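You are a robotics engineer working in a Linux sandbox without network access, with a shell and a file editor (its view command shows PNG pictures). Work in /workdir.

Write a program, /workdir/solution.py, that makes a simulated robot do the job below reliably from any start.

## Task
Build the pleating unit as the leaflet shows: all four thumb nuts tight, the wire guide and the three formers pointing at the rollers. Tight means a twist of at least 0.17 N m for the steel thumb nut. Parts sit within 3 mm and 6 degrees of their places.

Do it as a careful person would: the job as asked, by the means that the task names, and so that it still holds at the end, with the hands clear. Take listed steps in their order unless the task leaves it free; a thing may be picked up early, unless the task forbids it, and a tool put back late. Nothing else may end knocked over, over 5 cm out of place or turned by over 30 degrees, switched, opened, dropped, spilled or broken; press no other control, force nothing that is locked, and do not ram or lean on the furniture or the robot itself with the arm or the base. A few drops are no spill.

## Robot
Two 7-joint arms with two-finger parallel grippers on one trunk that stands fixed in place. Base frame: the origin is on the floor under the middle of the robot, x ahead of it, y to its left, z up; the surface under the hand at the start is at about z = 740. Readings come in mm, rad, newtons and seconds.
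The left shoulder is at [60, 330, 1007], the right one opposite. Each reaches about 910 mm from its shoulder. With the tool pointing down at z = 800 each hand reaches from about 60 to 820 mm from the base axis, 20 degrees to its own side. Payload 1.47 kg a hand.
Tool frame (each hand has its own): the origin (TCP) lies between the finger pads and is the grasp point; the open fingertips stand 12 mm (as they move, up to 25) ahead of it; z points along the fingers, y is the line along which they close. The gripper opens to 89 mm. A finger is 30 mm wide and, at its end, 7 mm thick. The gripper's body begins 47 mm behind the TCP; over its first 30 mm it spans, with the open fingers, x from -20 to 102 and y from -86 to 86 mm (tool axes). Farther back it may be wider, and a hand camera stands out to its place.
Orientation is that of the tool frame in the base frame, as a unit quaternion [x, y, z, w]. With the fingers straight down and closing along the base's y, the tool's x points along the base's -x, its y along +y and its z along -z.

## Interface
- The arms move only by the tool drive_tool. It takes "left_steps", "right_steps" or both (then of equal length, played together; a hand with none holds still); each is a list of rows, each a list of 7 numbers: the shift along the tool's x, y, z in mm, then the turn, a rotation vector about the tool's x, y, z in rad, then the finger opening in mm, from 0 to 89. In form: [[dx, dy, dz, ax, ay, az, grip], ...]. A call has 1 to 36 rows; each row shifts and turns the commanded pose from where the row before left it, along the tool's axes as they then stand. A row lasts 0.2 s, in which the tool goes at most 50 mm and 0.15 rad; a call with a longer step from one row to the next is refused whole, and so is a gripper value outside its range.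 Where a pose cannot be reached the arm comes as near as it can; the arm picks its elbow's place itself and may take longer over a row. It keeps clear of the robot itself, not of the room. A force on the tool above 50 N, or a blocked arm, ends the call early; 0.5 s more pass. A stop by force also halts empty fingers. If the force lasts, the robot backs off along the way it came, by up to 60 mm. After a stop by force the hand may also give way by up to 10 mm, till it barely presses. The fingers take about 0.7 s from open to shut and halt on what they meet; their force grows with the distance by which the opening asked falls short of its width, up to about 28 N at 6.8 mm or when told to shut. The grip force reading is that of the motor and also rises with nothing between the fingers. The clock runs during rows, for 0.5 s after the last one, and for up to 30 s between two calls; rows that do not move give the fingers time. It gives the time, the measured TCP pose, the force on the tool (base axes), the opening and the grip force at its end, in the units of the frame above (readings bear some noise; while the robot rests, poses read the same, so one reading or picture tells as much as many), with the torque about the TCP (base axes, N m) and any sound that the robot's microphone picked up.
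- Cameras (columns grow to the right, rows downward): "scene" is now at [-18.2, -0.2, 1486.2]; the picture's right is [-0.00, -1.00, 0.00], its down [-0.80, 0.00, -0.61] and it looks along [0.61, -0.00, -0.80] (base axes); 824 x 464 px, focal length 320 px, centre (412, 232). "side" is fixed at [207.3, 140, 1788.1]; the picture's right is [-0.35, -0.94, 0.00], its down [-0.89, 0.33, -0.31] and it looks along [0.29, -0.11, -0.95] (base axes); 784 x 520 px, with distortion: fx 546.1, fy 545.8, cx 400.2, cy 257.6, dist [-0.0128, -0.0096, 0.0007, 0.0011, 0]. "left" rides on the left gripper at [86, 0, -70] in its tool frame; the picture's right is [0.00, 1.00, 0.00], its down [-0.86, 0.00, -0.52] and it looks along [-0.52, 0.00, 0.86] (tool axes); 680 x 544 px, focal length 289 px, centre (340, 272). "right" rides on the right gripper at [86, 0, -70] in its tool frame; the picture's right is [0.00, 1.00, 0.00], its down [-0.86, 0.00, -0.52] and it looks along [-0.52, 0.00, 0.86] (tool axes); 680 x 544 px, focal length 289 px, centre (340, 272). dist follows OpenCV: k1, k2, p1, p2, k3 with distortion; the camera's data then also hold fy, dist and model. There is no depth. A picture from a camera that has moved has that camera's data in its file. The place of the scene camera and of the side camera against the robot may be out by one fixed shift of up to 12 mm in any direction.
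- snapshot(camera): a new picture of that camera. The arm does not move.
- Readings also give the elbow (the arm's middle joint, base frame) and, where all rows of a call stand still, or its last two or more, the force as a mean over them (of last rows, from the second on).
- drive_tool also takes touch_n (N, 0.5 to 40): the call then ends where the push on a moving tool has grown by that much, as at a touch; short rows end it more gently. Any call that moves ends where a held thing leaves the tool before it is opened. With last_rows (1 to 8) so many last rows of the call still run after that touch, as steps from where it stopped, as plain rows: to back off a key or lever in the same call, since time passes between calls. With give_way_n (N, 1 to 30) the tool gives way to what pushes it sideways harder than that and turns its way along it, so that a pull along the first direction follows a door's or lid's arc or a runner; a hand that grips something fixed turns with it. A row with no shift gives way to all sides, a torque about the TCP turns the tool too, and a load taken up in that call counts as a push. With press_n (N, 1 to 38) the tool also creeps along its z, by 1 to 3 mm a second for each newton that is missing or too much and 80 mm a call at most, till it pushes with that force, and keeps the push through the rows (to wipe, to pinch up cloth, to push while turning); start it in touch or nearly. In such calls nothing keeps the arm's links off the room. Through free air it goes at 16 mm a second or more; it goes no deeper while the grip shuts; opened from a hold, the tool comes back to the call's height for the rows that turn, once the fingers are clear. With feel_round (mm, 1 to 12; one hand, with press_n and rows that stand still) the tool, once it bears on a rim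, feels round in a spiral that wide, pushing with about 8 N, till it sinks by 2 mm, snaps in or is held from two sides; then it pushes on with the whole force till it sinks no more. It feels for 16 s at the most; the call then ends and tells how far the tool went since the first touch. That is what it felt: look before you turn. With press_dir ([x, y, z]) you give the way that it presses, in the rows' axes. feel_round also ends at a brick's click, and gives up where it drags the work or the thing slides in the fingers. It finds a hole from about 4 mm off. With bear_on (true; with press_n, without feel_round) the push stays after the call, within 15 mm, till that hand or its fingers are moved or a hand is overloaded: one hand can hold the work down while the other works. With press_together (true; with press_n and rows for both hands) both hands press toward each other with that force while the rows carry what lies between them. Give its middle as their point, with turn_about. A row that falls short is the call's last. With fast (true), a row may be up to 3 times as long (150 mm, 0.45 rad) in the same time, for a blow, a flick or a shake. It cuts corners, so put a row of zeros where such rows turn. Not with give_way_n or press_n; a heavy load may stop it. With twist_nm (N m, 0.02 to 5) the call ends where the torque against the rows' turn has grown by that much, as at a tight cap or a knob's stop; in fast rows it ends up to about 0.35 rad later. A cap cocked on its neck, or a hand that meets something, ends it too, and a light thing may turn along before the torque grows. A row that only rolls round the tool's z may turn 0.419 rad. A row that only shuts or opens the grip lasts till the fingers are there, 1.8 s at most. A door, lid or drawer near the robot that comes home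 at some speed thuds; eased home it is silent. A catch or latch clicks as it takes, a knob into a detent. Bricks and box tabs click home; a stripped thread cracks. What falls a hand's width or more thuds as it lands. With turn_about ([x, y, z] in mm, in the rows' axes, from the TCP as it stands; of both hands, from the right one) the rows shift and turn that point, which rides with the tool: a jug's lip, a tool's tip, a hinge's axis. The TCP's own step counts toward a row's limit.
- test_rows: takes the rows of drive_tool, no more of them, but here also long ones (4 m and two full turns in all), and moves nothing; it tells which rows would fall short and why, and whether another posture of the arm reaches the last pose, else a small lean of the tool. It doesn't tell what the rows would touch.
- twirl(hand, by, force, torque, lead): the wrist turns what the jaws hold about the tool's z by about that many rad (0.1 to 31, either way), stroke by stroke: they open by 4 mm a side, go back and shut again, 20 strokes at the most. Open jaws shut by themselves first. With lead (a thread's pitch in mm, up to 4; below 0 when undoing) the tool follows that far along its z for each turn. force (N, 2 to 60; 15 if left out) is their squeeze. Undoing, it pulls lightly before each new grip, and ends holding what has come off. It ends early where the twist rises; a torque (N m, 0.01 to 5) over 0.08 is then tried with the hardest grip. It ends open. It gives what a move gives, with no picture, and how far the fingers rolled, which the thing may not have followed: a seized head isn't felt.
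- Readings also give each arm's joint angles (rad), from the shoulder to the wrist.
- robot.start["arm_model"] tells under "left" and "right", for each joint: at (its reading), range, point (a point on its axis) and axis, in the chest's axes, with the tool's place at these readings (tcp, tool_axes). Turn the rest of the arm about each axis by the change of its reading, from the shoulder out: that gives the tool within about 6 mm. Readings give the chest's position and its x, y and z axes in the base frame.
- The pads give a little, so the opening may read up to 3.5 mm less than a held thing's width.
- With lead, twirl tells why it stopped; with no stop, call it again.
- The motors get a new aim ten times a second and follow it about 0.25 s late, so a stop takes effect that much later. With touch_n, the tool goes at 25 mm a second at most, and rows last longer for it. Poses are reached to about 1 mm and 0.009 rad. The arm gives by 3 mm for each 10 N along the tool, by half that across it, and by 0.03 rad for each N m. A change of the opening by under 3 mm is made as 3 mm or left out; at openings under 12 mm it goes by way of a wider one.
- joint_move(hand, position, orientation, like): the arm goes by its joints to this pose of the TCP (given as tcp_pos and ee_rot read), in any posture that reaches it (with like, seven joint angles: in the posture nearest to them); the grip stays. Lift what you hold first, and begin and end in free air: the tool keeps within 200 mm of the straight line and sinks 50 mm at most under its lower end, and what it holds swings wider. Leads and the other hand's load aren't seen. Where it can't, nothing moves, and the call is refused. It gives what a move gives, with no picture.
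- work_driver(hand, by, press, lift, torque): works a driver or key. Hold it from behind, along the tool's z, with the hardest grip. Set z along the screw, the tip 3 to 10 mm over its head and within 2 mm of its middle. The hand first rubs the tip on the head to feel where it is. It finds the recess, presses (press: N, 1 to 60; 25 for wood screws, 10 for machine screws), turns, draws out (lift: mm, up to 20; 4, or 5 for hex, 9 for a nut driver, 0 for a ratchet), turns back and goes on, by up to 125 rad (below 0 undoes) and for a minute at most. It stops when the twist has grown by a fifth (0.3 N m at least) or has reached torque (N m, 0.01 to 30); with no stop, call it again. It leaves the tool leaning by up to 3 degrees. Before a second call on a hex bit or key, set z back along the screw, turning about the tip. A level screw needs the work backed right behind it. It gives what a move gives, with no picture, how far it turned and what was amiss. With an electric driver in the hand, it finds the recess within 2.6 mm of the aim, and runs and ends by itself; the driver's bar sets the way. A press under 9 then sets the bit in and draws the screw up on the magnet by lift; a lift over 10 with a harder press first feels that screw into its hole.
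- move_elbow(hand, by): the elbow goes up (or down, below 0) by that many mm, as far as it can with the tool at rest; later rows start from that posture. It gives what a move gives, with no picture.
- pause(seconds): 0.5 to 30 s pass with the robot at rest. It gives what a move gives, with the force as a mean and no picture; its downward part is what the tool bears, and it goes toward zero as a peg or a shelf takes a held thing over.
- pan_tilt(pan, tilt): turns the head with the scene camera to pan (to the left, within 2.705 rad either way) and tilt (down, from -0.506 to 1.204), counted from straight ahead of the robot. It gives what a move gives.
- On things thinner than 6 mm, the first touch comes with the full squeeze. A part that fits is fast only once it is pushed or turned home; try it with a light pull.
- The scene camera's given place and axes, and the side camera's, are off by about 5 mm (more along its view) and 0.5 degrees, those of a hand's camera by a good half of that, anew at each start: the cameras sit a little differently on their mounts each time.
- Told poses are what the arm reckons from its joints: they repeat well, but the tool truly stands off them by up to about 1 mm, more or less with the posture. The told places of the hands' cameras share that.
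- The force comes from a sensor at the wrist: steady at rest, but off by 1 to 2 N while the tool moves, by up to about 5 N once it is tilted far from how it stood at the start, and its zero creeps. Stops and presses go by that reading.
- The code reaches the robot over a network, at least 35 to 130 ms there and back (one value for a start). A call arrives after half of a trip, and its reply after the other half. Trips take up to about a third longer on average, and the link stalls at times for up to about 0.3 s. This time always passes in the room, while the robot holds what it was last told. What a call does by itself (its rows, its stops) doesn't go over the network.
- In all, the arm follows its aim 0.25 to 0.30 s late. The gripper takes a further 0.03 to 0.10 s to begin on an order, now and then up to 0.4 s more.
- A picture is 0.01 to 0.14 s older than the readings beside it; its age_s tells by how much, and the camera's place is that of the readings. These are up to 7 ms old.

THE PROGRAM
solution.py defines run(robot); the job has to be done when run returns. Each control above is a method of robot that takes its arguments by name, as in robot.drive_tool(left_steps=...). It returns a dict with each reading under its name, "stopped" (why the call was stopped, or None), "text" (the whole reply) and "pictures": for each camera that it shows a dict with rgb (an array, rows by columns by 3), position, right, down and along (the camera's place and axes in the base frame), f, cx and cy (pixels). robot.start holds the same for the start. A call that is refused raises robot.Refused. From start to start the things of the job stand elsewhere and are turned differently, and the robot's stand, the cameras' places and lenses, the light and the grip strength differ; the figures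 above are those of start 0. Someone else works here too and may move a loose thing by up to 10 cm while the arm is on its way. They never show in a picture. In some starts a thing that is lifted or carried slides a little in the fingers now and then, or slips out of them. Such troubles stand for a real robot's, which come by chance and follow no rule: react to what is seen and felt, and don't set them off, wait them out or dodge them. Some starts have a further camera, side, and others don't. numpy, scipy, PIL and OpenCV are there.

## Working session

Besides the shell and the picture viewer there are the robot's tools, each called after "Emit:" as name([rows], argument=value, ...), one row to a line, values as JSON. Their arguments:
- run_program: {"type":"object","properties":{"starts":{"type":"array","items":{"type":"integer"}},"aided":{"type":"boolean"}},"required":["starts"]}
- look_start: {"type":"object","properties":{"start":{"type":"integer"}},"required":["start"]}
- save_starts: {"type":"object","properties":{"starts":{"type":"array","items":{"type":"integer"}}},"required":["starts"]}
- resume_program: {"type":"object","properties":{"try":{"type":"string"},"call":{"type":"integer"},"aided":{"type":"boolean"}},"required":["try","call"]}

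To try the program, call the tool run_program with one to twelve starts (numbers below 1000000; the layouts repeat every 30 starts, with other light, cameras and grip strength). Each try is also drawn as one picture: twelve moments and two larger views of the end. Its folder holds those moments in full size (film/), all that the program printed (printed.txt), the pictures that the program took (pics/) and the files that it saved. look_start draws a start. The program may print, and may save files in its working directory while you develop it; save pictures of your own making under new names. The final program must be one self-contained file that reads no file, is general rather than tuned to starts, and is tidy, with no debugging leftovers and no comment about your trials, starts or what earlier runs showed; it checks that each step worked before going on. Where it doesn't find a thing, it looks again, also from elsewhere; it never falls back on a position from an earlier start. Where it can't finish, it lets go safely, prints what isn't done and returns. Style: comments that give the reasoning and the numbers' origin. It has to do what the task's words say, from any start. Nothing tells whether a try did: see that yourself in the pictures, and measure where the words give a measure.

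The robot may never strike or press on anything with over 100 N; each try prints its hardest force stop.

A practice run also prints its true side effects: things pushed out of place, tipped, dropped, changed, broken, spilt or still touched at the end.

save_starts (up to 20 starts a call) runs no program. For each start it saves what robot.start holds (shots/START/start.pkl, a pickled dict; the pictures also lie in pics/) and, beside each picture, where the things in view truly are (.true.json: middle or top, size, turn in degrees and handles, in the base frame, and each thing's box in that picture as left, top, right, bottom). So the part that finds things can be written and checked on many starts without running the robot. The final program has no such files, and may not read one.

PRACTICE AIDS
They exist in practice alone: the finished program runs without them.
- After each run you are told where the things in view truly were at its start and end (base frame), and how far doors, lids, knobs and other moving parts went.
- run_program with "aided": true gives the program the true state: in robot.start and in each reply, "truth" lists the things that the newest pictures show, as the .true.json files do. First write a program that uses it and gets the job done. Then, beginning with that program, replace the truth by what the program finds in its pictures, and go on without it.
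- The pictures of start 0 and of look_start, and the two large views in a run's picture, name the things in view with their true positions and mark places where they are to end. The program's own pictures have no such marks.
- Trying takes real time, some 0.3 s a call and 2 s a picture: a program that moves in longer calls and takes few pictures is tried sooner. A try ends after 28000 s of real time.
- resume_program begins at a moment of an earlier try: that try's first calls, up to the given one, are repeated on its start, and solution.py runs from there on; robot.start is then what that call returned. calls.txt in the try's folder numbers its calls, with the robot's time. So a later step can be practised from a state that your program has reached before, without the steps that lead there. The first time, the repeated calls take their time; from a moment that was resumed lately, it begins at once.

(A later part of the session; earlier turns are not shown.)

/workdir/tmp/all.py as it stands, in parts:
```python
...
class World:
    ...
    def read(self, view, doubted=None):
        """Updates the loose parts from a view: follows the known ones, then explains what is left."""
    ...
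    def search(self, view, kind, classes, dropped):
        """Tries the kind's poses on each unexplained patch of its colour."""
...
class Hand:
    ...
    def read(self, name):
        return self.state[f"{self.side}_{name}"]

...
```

View /workdir/tmp/a.png

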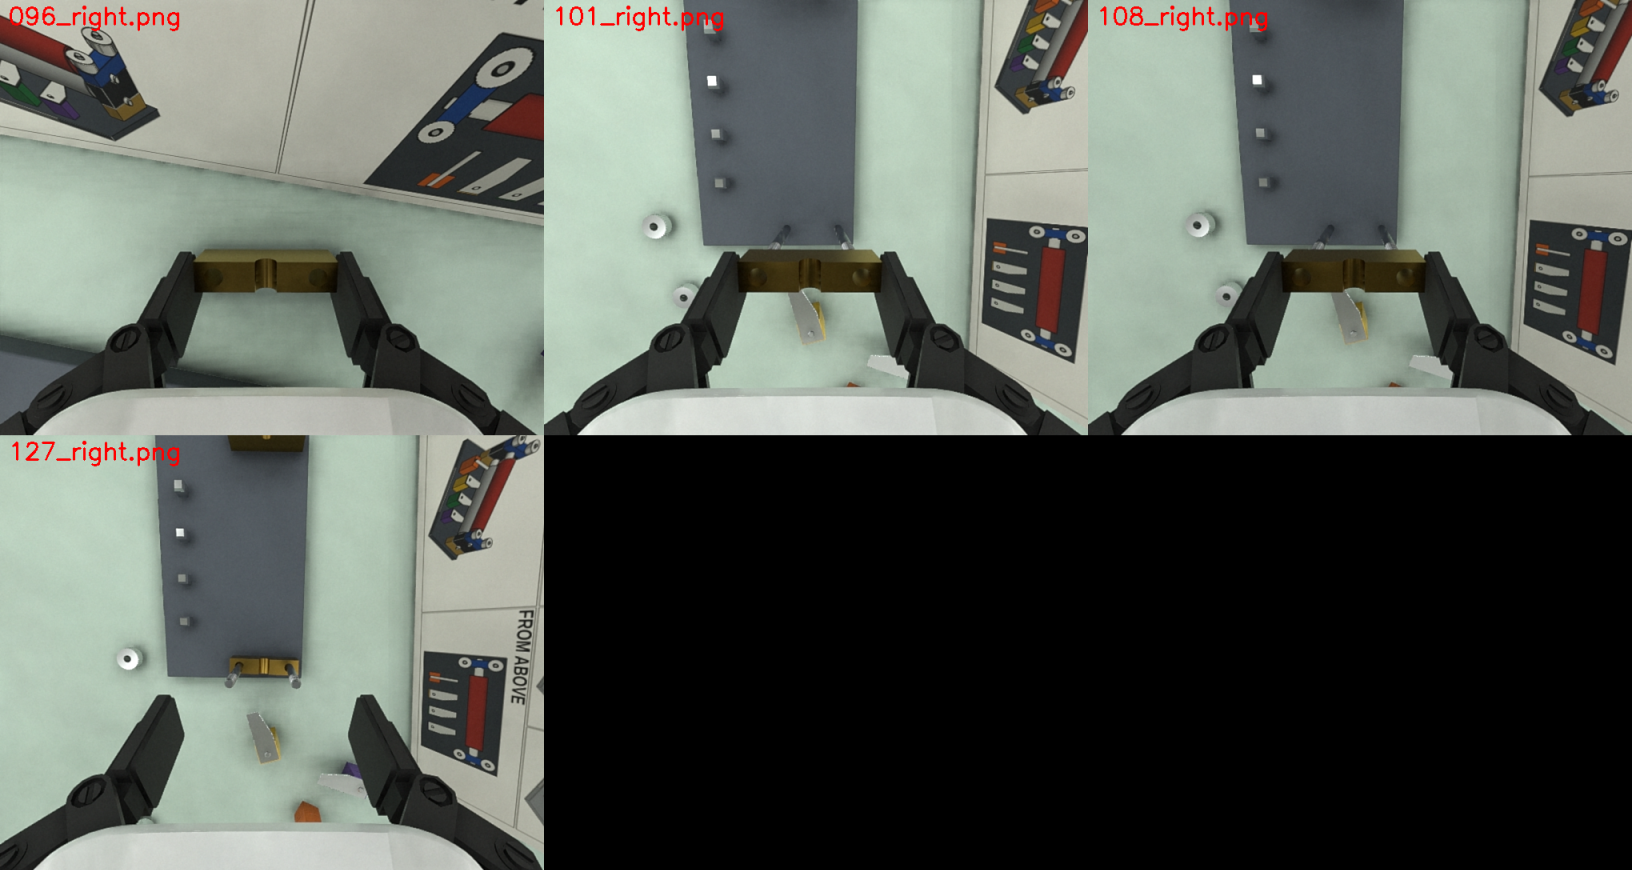

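```bash
cd /workdir && grep -h -B4 -A3 "felt" runs/01[4-9]*/log.txt runs/02[0-4]*/log.txt | cut -c1-200 | head -70; grep -c felt runs/0*/log.txt | grep -v ":0"
```

```text
[61 t=100] hold [-0.06  0.    0.05] [-0.07 -0.91  0.26] 0.95 | est-true [-0.27 -0.22 -0.13] yaw -90.0 tilt 1
[61 t=100] plate [-0.06  0.77] 0.93 0.96
[62 t=102] settled [ 1.58  1.03 91.07] [-2.24  1.52  0.05]
[63 t=104]    down to 81.2 height 87.27 [0.1, -0.1, -1.6] [0.0, 0.01, 0.0]
[65 t=114]    felt 7.07 -3.142]
chest position: [0.0, -0.1, 1007.0]
chest axes: [[1.0, 0.0, 0.0], [0.0, 1.0, 0.0], [0.0, 0.0, 1.0]]
head pan, tilt: [-0.045, 0.885]
--
[144 t=235] hold [ 0.14  0.01 -0.12] [0.08 0.2  0.12] 0.87 | est-true [-0.79  0.27  0.35] yaw 90.0 tilt 1
[144 t=235] plate [ 0.18 -0.02] -1.2 0.88
[149 t=244] settled [ 1.79  0.78 69.05] [-1.31  3.57 -5.73]
[150 t=246]    down to 59.2 height 64.75 [0.0, -0.1, -0.6] [-0.02, 0.0, -0.01]
[152 t=268]    felt -0.04 4.014]
chest position: [0.0, -0.1, 1007.0]
chest axes: [[1.0, 0.0, 0.0], [0.0, 1.0, 0.0], [0.0, 0.0, 1.0]]
head pan, tilt: [-0.045, 0.885]
--
[164 t=281] plate [-0.33 -0.83] -3.61 0.67
[165 t=283] settled [ 1.84  1.11 69.24] [-0.14  0.15  3.02]
[166 t=286]    down to 59.2 height 66.03 [-0.2, 0.2, 0.2] [-0.02, -0.01, -0.01]
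[167 t=300] STOP drive_tool stopped in row 10 (right hand): it sank and bears again, or is held from two sides; the commanded pose is now the measured one
[168 t=301]    felt 0.53 4.014]
chest position: [0.0, -0.1, 1007.0]
chest axes: [[1.0, 0.0, 0.0], [0.0, 1.0, 0.0], [0.0, 0.0, 1.0]]
head pan, tilt: [-0.045, 0.885]
--
[195 t=339] hold [ 0.05 -0.01 -0.05] [-0.19  0.73  0.6 ] 0.88 | est-true [-0.42 -0.1   0.52] yaw 90.0 tilt 0
[195 t=339] plate [-1.16  0.04] -9.63 0.98
[199 t=345] settled [ 1.22  1.08 68.64] [ 0.64 -0.48  7.72]
[200 t=348]    down to 59.2 height 65.12 [-0.3, 0.1, -0.1] [-0.05, 0.01, 0.0]
[202 t=371]    felt 0.26 -3.316]
chest position: [0.0, -0.1, 1007.0]
chest axes: [[1.0, 0.0, 0.0], [0.0, 1.0, 0.0], [0.0, 0.0, 1.0]]
head pan, tilt: [-0.045, 0.885]
--
[266 t=468] plate [ 0.06 -0.  ] -2.2 0.6
[267 t=470] settled [ 1.6   1.06 37.46] [-2.13  0.04  3.84]
[268 t=472]    down to 27.2 height 33.86 [-0.3, -0.2, 0.1] [-0.02, -0.03, -0.03]
[269 t=480] STOP drive_tool stopped in row 10 (right hand): it sank and bears again, or is held from two sides; the commanded pose is now the measured one
[270 t=481]    felt 5.16 4.014]
chest position: [0.0, -0.1, 1007.0]
chest axes: [[1.0, 0.0, 0.0], [0.0, 1.0, 0.0], [0.0, 0.0, 1.0]]
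head pan, tilt: [-0.045, 0.885]
--
[363 t=606] plate [-0.64  0.1 ] -11.37 0.76
[364 t=608] settled [ 1.74  1.07 20.6 ] [-1.91  2.97  8.5 ]
[365 t=610]    down to 11.2 height 17.8 [0.0, -0.2, -0.5] [0.03, -0.05, -0.02]
[366 t=614] STOP drive_tool stopped in row 10 (right hand): it sank and bears again, or is held from two sides; the commanded pose is now the measured one
[367 t=615]    felt 8.0 4.014]
chest position: [0.0, -0.1, 1007.0]
chest axes: [[1.0, 0.0, 0.0], [0.0, 1.0, 0.0], [0.0, 0.0, 1.0]]
head pan, tilt: [-0.045, 0.885]
--
[391 t=641] plate [-0.42  0.24] -9.78 0.73
[392 t=643] settled [ 1.47  1.19 21.3 ] [ 2.12  0.26 10.9 ]
[393 t=646]    down to 11.2 height 18.2 [0.0, -0.1, -0.7] [0.04, -0.05, -0.02]
[394 t=649] STOP drive_tool stopped in row 10 (right hand): it sank and bears again, or is held from two sides; the commanded pose is now the measured one
[395 t=651]    felt 8.0 -3.84]
chest position: [0.0, -0.1, 1007.0]
chest axes: [[1.0, 0.0, 0.0], [0.0, 1.0, 0.0], [0.0, 0.0, 1.0]]
head pan, tilt: [-0.045, 0.885]
--
[443 t=711] plate [-0.98  1.25] -7.7 0.8
[446 t=716] settled [ 1.43  1.54 21.02] [2.07 0.12 5.04]
[447 t=718]    down to 11.2 height 17.72 [-0.6, -0.1, 1.6] [0.0, -0.11, 0.03]
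[448 t=723] STOP drive_tool stopped in row 10 (left hand): it sank and bears again, or is held from two sides; the commanded pose is now the measured one
[449 t=724]    felt 7.53 -2.793]
chest position: [0.0, -0.1, 1007.0]
chest axes: [[1.0, 0.0, 0.0], [0.0, 1.0, 0.0], [0.0, 0.0, 1.0]]
runs/019_start4/log.txt:12
runs/019_start6/log.txt:11
runs/019_start7/log.txt:10
runs/019_start9/log.txt:12
runs/020_start42/log.txt:1
runs/020_start47/log.txt:1
runs/020_start50/log.txt:1
runs/021_start73/log.txt:1
runs/024_start142/log.txt:1
```

```bash
cd /workdir && cat > tmp/k53.py <<'E'
import glob,re,collections
n=collections.Counter(); 
for f in sorted(glob.glob('runs/01[6-9]*/log.txt')+glob.glob('runs/02*/log.txt')):
    L=open(f).read().splitlines(); plan=None; seq=[]
    for l in L:
        if ' PLAN ' in l: plan=l; seq=[]
        m=re.search(r'down to ([-\d.]+) height ([-\d.]+) (.*)',l)
        if m: seq.append((round(float(m[1]),1),round(float(m[2]),1),m[3][:22]))
        if 'settled' in l and seq:
            print(f[5:-8],re.sub(r'.*PLAN (\w+ \w+).* w ([\d.]+).*lean ([\d.]+).*drop (.*)',r'\1 w\2 lean\3 drop\4',plan),seq); seq=[]
        if '] seat ' in l: n['seat']+=1; seq=[]
print(n)
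E
python tmp/k53.py | cut -c1-260
```

```text
017_start1 bare roller w32.0 lean0.0 drop0 [(64.2, 64.6, '[-0.1, 0.3, -4.6] [-0.'), (7.0, 6.2, '[0.3, 0.3, -4.4] [-0.0'), (-2.0, 3.1, '[1.0, 0.4, -1.7] [-0.0')]
017_start1 red roller w32.0 lean0.0 drop0 [(32.2, 31.8, '[-0.2, 0.7, -3.1] [-0.'), (7.0, 7.0, '[0.5, 0.8, -2.6] [-0.1'), (-2.0, 5.2, '[0.1, 0.4, -1.0] [-0.2')]
017_start1 red roller w32.0 lean0.0 drop0 [(32.2, 32.4, '[-0.4, 0.6, -3.2] [-0.'), (7.0, 7.1, '[-0.1, 0.4, -2.7] [-0.'), (-2.0, 5.5, '[-0.4, 0.6, -1.1] [-0.')]
017_start1 red roller w32.0 lean0.0 drop0 [(32.2, 31.7, '[-0.3, 0.8, -3.2] [-0.'), (7.0, 8.6, '[-0.3, 0.3, -1.2] [-0.'), (-2.0, 3.7, '[-1.0, 0.5, -1.1] [-0.')]
017_start1 red roller w32.0 lean0.0 drop0 [(32.2, 32.6, '[-0.3, 0.6, -3.2] [-0.'), (7.0, 7.0, '[-0.2, 0.9, -3.1] [-0.'), (-2.0, 4.5, '[-0.2, 1.3, -1.6] [-0.')]
017_start1 red roller w32.0 lean0.0 drop0 [(32.2, 31.9, '[0.1, 0.3, -3.2] [-0.0'), (7.0, 7.0, '[0.3, 1.0, -2.0] [-0.1'), (-2.0, 4.5, '[0.3, 1.0, -0.8] [-0.2')]
017_start1 red roller w32.0 lean0.0 drop0 [(32.2, 31.4, '[-0.3, 0.3, -3.4] [-0.'), (7.0, 8.0, '[0.1, 0.1, -3.1] [-0.0'), (-2.0, 5.3, '[-0.4, 0.3, -1.5] [-0.')]
017_start1 red roller w32.0 lean0.0 drop0 [(32.2, 32.3, '[-0.4, 0.4, -3.3] [-0.'), (7.0, 7.7, '[-0.4, 0.4, -2.4] [-0.'), (-2.0, 4.6, '[-0.9, 0.4, -2.1] [-0.')]
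017_start1 red roller w32.0 lean0.0 drop0 [(32.2, 31.6, '[-0.8, 0.4, -3.6] [-0.'), (7.0, 7.4, '[-0.3, 0.4, -3.4] [-0.'), (-2.0, 4.4, '[-0.6, 0.3, -1.9] [-0.')]
017_start44 purple former w23.6 lean15.0 drop0 [(8.2, 13.7, '[-0.1, 1.2, -0.8] [-0.')]
019_start4 gold saddle w16.0 lean0.0 drop8 [(81.2, 85.7, '[0.1, 0.0, -1.3] [0.01')]
019_start4 black saddle w16.0 lean0.0 drop0 [(59.2, 65.9, '[0.3, 0.1, 0.0] [-0.01')]
019_start4 black saddle w16.0 lean22.5 drop0 [(59.2, 65.3, '[-0.8, 0.0, 0.4] [0.03')]
019_start4 red roller w32.0 lean0.0 drop0 [(32.2, 32.8, '[0.0, 0.1, -1.7] [0.0,'), (7.0, 7.1, '[0.0, 0.2, -0.8] [0.07'), (-2.0, 5.8, '[0.6, -0.9, 0.2] [0.26')]
019_start4 red roller w32.0 lean0.0 drop0 [(32.2, 33.0, '[0.0, -0.3, -2.0] [0.0'), (7.0, 6.8, '[-0.3, -0.4, -1.8] [0.'), (-2.0, 4.2, '[-0.4, -1.3, -2.0] [0.')]
019_start4 blue saddle w16.0 lean0.0 drop8 [(27.2, 33.8, '[-0.6, 0.1, 0.1] [-0.0')]
019_start4 thumb nut w24.0 lean0.0 drop0 [(11.2, 16.7, '[-1.2, -0.6, 1.6] [-0.')]
019_start4 thumb nut w24.0 lean0.0 drop0 [(11.2, 17.7, '[0.0, -0.4, -1.2] [0.0')]
019_start4 thumb nut w24.0 lean0.0 drop0 [(11.2, 18.3, '[-0.1, -0.5, -0.5] [0.')]
019_start4 thumb nut w24.0 lean0.0 drop0 [(11.2, 17.8, '[-0.5, -0.3, 1.4] [0.0')]
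019_start4 purple former w23.6 lean15.0 drop0 [(8.2, 12.2, '[0.1, -0.6, -0.8] [0.0')]
019_start4 green former w23.6 lean22.5 drop0 [(8.2, 12.7, '[-0.2, -0.9, -1.2] [0.')]
019_start4 yellow former w23.6 lean7.5 drop0 [(8.2, 14.6, '[0.3, -0.7, -0.6] [0.0')]
019_start4 orange wire w23.6 lean0.0 drop0 [(8.2, 14.3, '[0.5, -0.8, -0.7] [0.1')]
019_start6 gold saddle w16.0 lean0.0 drop8 [(81.2, 87.3, '[-0.1, -0.3, -1.9] [0.')]
019_start6 gold saddle w16.0 lean7.5 drop10 [(81.2, 88.0, '[0.1, -0.2, 0.4] [-0.0')]
019_start6 black saddle w16.0 lean0.0 drop0 [(59.2, 65.2, '[-0.6, 0.2, -0.9] [0.0')]
019_start6 black saddle w16.0 lean15.0 drop0 [(59.2, 65.1, '[-0.1, -0.2, -0.7] [-0')]
019_start6 red roller w32.0 lean0.0 drop0 [(32.2, 32.5, '[-0.1, 0.1, -3.4] [-0.'), (7.0, 7.1, '[0.0, 0.1, -3.2] [-0.0'), (-2.0, 5.2, '[-0.2, 0.4, -1.5] [0.1')]
019_start6 red roller w32.0 lean0.0 drop0 [(32.2, 32.3, '[-0.3, -0.1, -3.5] [0.'), (7.0, 7.2, '[0.0, -0.1, -3.5] [0.0'), (-2.0, 5.0, '[-0.4, 0.1, -2.3] [0.1')]
019_start6 blue saddle w16.0 lean0.0 drop8 [(27.2, 33.8, '[0.1, -0.1, 0.0] [0.0,')]
019_start6 blue saddle w16.0 lean0.0 drop8 [(27.2, 33.3, '[-0.1, 0.3, 0.9] [-0.0')]
019_start6 thumb nut w24.0 lean0.0 drop0 [(11.2, 16.9, '[-0.8, -0.2, -0.2] [0.')]
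019_start6 thumb nut w24.0 lean0.0 drop0 [(11.2, 17.8, '[0.4, 0.5, 1.0] [-0.07')]
019_start6 thumb nut w24.0 lean0.0 drop0 [(11.2, 17.8, '[-0.4, 0.1, 0.6] [-0.0')]
019_start6 thumb nut w24.0 lean0.0 drop0 [(11.2, 16.5, '[-0.8, -0.9, -0.3] [0.')]
019_start6 purple former w23.6 lean0.0 drop0 [(8.2, 11.7, '[-0.7, 0.1, 0.5] [-0.0')]
019_start6 green former w23.6 lean0.0 drop0 [(8.2, 13.2, '[-0.2, 0.2, 0.3] [-0.0')]
019_start6 orange wire w23.6 lean7.5 drop0 [(8.2, 13.1, '[-0.3, 0.5, 0.3] [-0.0')]
019_start7 gold saddle w16.0 lean0.0 drop8 [(81.2, 87.2, '[0.1, 0.3, -2.1] [-0.0')]
019_start7 gold saddle w16.0 lean0.0 drop8 [(81.2, 87.1, '[-0.7, -0.6, -0.2] [0.')]
019_start7 bare roller w32.0 lean0.0 drop0 [(64.2, 63.7, '[-0.5, 0.1, -4.1] [-0.'), (7.0, 7.9, '[-0.4, 0.0, -4.2] [0.0'), (-2.0, 4.8, '[-1.4, 0.2, -3.7] [0.0')]
019_start7 black saddle w16.0 lean0.0 drop0 [(59.2, 65.1, '[-0.1, 0.5, 0.3] [-0.0')]
019_start7 blue saddle w16.0 lean0.0 drop8 [(27.2, 33.4, '[-0.3, -0.3, 0.6] [0.0')]
019_start7 blue saddle w16.0 lean7.5 drop6 [(27.2, 33.4, '[0.0, -0.3, -0.3] [0.0')]
019_start7 thumb nut w24.0 lean0.0 drop0 [(11.2, 17.7, '[0.2, 0.6, -0.2] [-0.0')]
019_start7 thumb nut w24.0 lean0.0 drop0 [(11.2, 17.1, '[-0.5, 0.3, -0.5] [-0.')]
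019_start7 thumb nut w24.0 lean0.0 drop0 [(11.2, 18.0, '[0.2, 0.1, 0.5] [0.0, ')]
019_start7 thumb nut w24.0 lean0.0 drop0 [(11.2, 16.3, '[-0.5, 0.1, -0.3] [-0.')]
019_start7 purple former w23.6 lean0.0 drop0 [(8.2, 12.5, '[-0.3, 0.7, -0.6] [-0.')]
019_start7 yellow former w23.6 lean7.5 drop0 [(8.2, 13.1, '[-0.2, 0.7, -0.6] [-0.')]
019_start7 orange wire w23.6 lean0.0 drop0 [(8.2, 14.5, '[0.1, 0.8, 0.1] [-0.08')]
019_start9 gold saddle w16.0 lean0.0 drop8 [(81.2, 86.1, '[-0.1, -0.4, -1.9] [-0')]
019_start9 gold saddle w72.0 lean22.5 drop0 [(81.2, 87.1, '[0.0, 0.0, 0.4] [0.0, ')]
019_start9 gold saddle w72.0 lean22.5 drop0 [(81.2, 86.7, '[0.4, 0.3, 0.2] [-0.04'), (-2.0, 5.8, '[-0.6, 0.4, -1.5] [-0.')]
019_start9 black saddle w16.0 lean0.0 drop0 [(59.2, 66.2, '[-0.2, -0.2, 0.5] [0.0')]
019_start9 black saddle w16.0 lean22.5 drop0 [(59.2, 65.4, '[0.0, 0.2, -0.5] [-0.1')]
019_start9 red roller w32.0 lean7.5 drop0 [(32.2, 32.6, '[-0.1, -0.4, -2.8] [0.'), (7.0, 6.3, '[0.2, -0.5, -1.9] [0.1'), (-2.0, 4.7, '[0.1, -0.3, -0.8] [0.2')]
019_start9 blue saddle w16.0 lean0.0 drop8 [(27.2, 34.0, '[0.1, 0.3, -0.5] [-0.1')]
019_start9 blue saddle w16.0 lean0.0 drop8 [(27.2, 33.3, '[-0.6, 0.0, 0.2] [0.04')]
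019_start9 thumb nut w24.0 lean0.0 drop0 [(11.2, 16.2, '[-0.5, -0.4, 0.1] [0.0')]
019_start9 thumb nut w24.0 lean0.0 drop0 [(11.2, 18.2, '[-0.2, -0.4, 0.9] [0.0')]
019_start9 thumb nut w24.0 lean0.0 drop0 [(11.2, 16.1, '[-0.4, 0.2, -0.8] [-0.')]
019_start9 thumb nut w24.0 lean0.0 drop0 [(11.2, 16.5, '[-0.9, 0.4, -0.3] [-0.')]
019_start9 purple former w23.6 lean0.0 drop0 [(8.2, 11.2, '[-2.2, 0.4, 1.4] [0.05')]
019_start9 yellow former w23.6 lean0.0 drop0 [(8.2, 11.6, '[-0.5, 0.1, -0.3] [-0.')]
019_start9 orange wire w23.6 lean0.0 drop0 [(8.2, 13.9, '[0.2, 0.6, 0.1] [-0.05')]
020_start42 black saddle w16.0 lean0.0 drop0 [(59.2, 58.6, '[0.4, 0.0, 0.0] [0.03,'), (7.0, 6.9, '[0.8, 0.0, 0.1] [0.02,'), (-2.0, 5.7, '[1.0, -0.3, 0.5] [0.04')]
020_start43 thumb nut w24.0 lean0.0 drop0 [(11.2, 15.6, '[-0.9, 0.0, -0.6] [0.0')]
020_start47 yellow former w23.6 lean7.5 drop0 [(8.2, 12.9, '[0.3, -0.5, 0.6] [0.05')]
020_start48 red roller w32.0 lean0.0 drop0 [(32.2, 32.8, '[0.3, 0.5, -2.6] [-0.0'), (7.0, 7.2, '[0.4, 0.3, -2.7] [-0.0'), (-2.0, 4.2, '[0.6, 0.4, -0.7] [0.18')]
020_start50 orange wire w23.6 lean0.0 drop0 [(8.2, 15.5, '[0.2, -2.5, -1.2] [0.0')]
021_start53 bare roller w32.0 lean0.0 drop0 [(64.2, 63.4, '[0.0, -0.2, -4.4] [0.0'), (7.0, 8.0, '[-0.1, -0.2, -4.4] [0.'), (-2.0, 3.0, '[0.4, -0.7, -2.5] [0.2')]
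021_start56 bare roller w32.0 lean15.0 drop0 [(64.2, 63.5, '[-0.8, 0.1, -3.7] [0.0'), (7.0, 7.8, '[-0.5, -0.4, -4.0] [0.'), (-2.0, 2.5, '[-0.4, -0.5, -1.1] [0.')]
021_start56 bare roller w32.0 lean15.0 drop0 [(64.2, 63.7, '[-0.4, -0.2, -4.2] [0.'), (7.0, 8.1, '[-0.4, -0.1, -4.1] [0.'), (-2.0, 2.5, '[0.4, -0.4, -1.9] [-0.')]
021_start58 red roller w32.0 lean0.0 drop0 [(32.2, 32.5, '[0.2, 0.0, -3.2] [0.01'), (7.0, 7.1, '[0.2, -0.1, -3.0] [0.0'), (-2.0, 3.9, '[0.5, -0.3, -1.3] [0.2')]
021_start58 red roller w32.0 lean0.0 drop0 [(32.2, 31.4, '[0.5, -0.2, -3.1] [0.0'), (7.0, 7.2, '[0.5, -0.1, -3.0] [0.0'), (-2.0, 3.9, '[0.7, 0.0, -1.3] [0.2,')]
021_start59 bare roller w32.0 lean0.0 drop0 [(64.2, 63.9, '[0.6, 0.3, -3.8] [-0.0'), (7.0, 6.8, '[0.7, 0.5, -3.8] [-0.0'), (-2.0, 2.6, '[1.0, 0.2, -1.4] [-0.0')]
021_start73 yellow former w23.6 lean7.5 drop0 [(8.2, 13.4, '[-0.2, -0.1, 0.1] [0.0')]
021_start80 bare roller w32.0 lean0.0 drop0 [(64.2, 62.8, '[0.0, 0.3, -4.1] [-0.0'), (7.0, 7.8, '[-0.1, -0.1, -4.2] [0.'), (-2.0, 3.7, '[0.9, -0.6, -1.9] [0.2')]
024_start142 red roller w32.0 lean0.0 drop0 [(32.2, 32.6, '[0.9, 0.1, -3.5] [-0.0'), (7.0, 7.5, '[0.6, 0.2, -1.3] [0.15'), (-2.0, 4.2, '[0.3, 0.0, -0.5] [0.24')]
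Counter({'seat': 702})
```

```bash
cd /workdir && for r in 022_start100 024_start123; do grep -E "PLAN (red|bare)|roller slipped" runs/$r/log.txt | cut -c1-150; echo; done; grep -h -E "DEVDROP" runs/0{14,16,22}*/log.txt | grep -E "756.0|764.0" | cut -c1-200 | head -5; cat dev/hook.py | sed -n 1,29p; sed -n 51,120p dev/hook.py
```

```text
[107 t=187] PLAN bare roller [481. 392. 756.] turns 0.0 q 0.96 left w 32.0 open 50.0 lean 0.0 G [ 0.   0.  13.7] cost 0.53 -> bare roller drop 0
[275 t=456] PLAN red roller [688. 439. 764.] turns 0.0 q 0.85 left w 32.0 open 50.0 lean 0.0 G [ 0.   0.  13.7] cost 0.6 -> red roller drop 0
[285 t=471] TROUBLE the red roller slipped out of the fingers
[292 t=486] PLAN red roller [659. 430. 764.] turns 0.0 q 0.86 left w 32.0 open 50.0 lean 0.0 G [ 0.   0.  13.7] cost 0.59 -> red roller drop 0

[94 t=167] PLAN bare roller [683. 460. 756.] turns 0.0 q 0.84 left w 32.0 open 39.0 lean 7.5 G [ 0.   0.  15.7] cost 1.72 -> bare roller drop 0
[104 t=183] TROUBLE the bare roller slipped out of the fingers
[110 t=194] PLAN bare roller [682. 457. 764.] turns 0.0 q 0.86 left w 32.0 open 50.0 lean 0.0 G [ 0.   0.  13.7] cost 0.61 -> bare roller drop 0
[182 t=311] PLAN red roller [748. 472. 764.] turns 0.0 q 0.88 left w 32.0 open 50.0 lean 0.0 G [ 0.   0.  13.7] cost 0.6 -> red roller drop 0

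[105 t=216] DEVDROP [541.2 345.7 905.3] [([387.0, 342.0, 748.0], -104.0, 90), ([782.0, -393.0, 756.0], -162.0, 0)]
[209 t=434] DEVDROP [564.7  59.6 904.4] [([402.0, -112.0, 748.0], 35.0, 90), ([668.0, -424.0, 756.0], 73.0, 0)]
[189 t=318] DEVDROP [588.7 215.4 904.6] [([459.0, 150.0, 748.0], -99.0, 90), ([802.0, -382.0, 756.0], 71.0, 0)]
[128 t=209] DEVDROP [540.9 345.7 904.9] [([370.0, 354.0, 756.0], 5.0, 0), ([782.0, -393.0, 756.0], -162.0, 0)]
[167 t=264] DEVDROP [608.3  95.5 904.8] [([556.0, 69.0, 765.0], 58.0, 16), ([668.0, -424.0, 756.0], 73.0, 0)]

# ======== development only
import pickle, traceback, time as _time
np.set_printoptions(suppress=True, precision=2, linewidth=220)
STOP_AFTER_SURVEY = False
_LOG = None
_REC = None
def dbg(*a):
    a = [round(float(x), 2) if isinstance(x, (float, np.floating)) else x for x in a]
    print(f"[{_REC.n} t={_REC.t:.0f}]" if _REC else "", *a, file=_LOG, flush=True)
def dbg_world(job):
    dbg("plate", job.world.plate[:2, 3], "leaflet", job.world.leaflet[:2, 3], "rack", None if job.world.rack is None else job.world.rack[:2, 3], "n", len(job.world.loose))
def dbg_view(job, hand, view): pass
def dbg_fit(view, items):
    if _REC is None or _REC.replay: return
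    im = np.clip(cv2.resize(view.rgb, None, fx=2, fy=2, interpolation=cv2.INTER_CUBIC) * 1.2, 0, 255).astype(np.uint8)
    for shape, T in items:
        at, _ = view.edge_points(shape, T)
        for u in (view.project(apply(T, at)) + .5) * 2 - .5: cv2.circle(im, tuple(np.round(u).astype(int).tolist()), 1, (255, 0, 255), -1)
    cv2.imwrite(f"fit{_REC.n:03d}.jpg", im[:, :, ::-1])
def dbg_plan(p):
    t = p.part.T @ p.G
    dbg("PLAN", p.part.kind.name, p.part.T[:3, 3].round(), "turns", p.part.kind.turns(p.part.T), "q", p.part.quality, p.hand.side, "w", p.grip.width, "open", p.opening, "lean", np.degrees(np.arccos(min(1, -t[2, 2]))), "G", p.grip.G[:3, 3], "cost", p.cost, "->", p.seat.name if p.seat else p.goal[:3, 3].round(), "drop", p.drop)
DEV_OFFSET = np.zeros(3)
SKIP_TWIRL = False
DEV_DROP = 0.0
DEV_ONLY = ()
DEV_DROPS = ("saddle", "nut", "former")
_RNG = None
class Recorder:
    replay = False
    def __init__(s, r):
        s.r = r; s.start = r.start; s.Refused = r.Refused; s.n = 0; s.t = 0; s.f = open("rec.pkl", "wb")
        pickle.dump({k: v for k, v in r.start.items() if k != "pictures"}, s.f)
    def __getattr__(s, name):
        def call(**k):
            s.n += 1
            try: out = getattr(s.r, name)(**k)
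            except s.Refused as e:
                dbg("REFUSED", name, str(e)[:300]); pickle.dump((name, k, str(e)), s.f); raise
            s.t = out.get("time", s.t)
            rec = dict(out); rec["pictures"] = {c: {**p, "rgb": None} for c, p in out.get("pictures", {}).items()}
            pickle.dump((name, k, rec), s.f); s.f.flush()
            if out.get("stopped") and "as much as was asked" not in out["stopped"]: dbg("STOP", name, out["stopped"][:260])
            return out
        return call
_run = run
def run(robot):
    global _LOG, _REC
    _LOG = open("log.txt", "w"); _REC = Recorder(robot); t0 = _time.process_time()
    try: _run(_REC)
    except Exception:
        dbg(traceback.format_exc()); print("EXC", traceback.format_exc()[-300:])
    dbg("cpu", _time.process_time() - t0)
```

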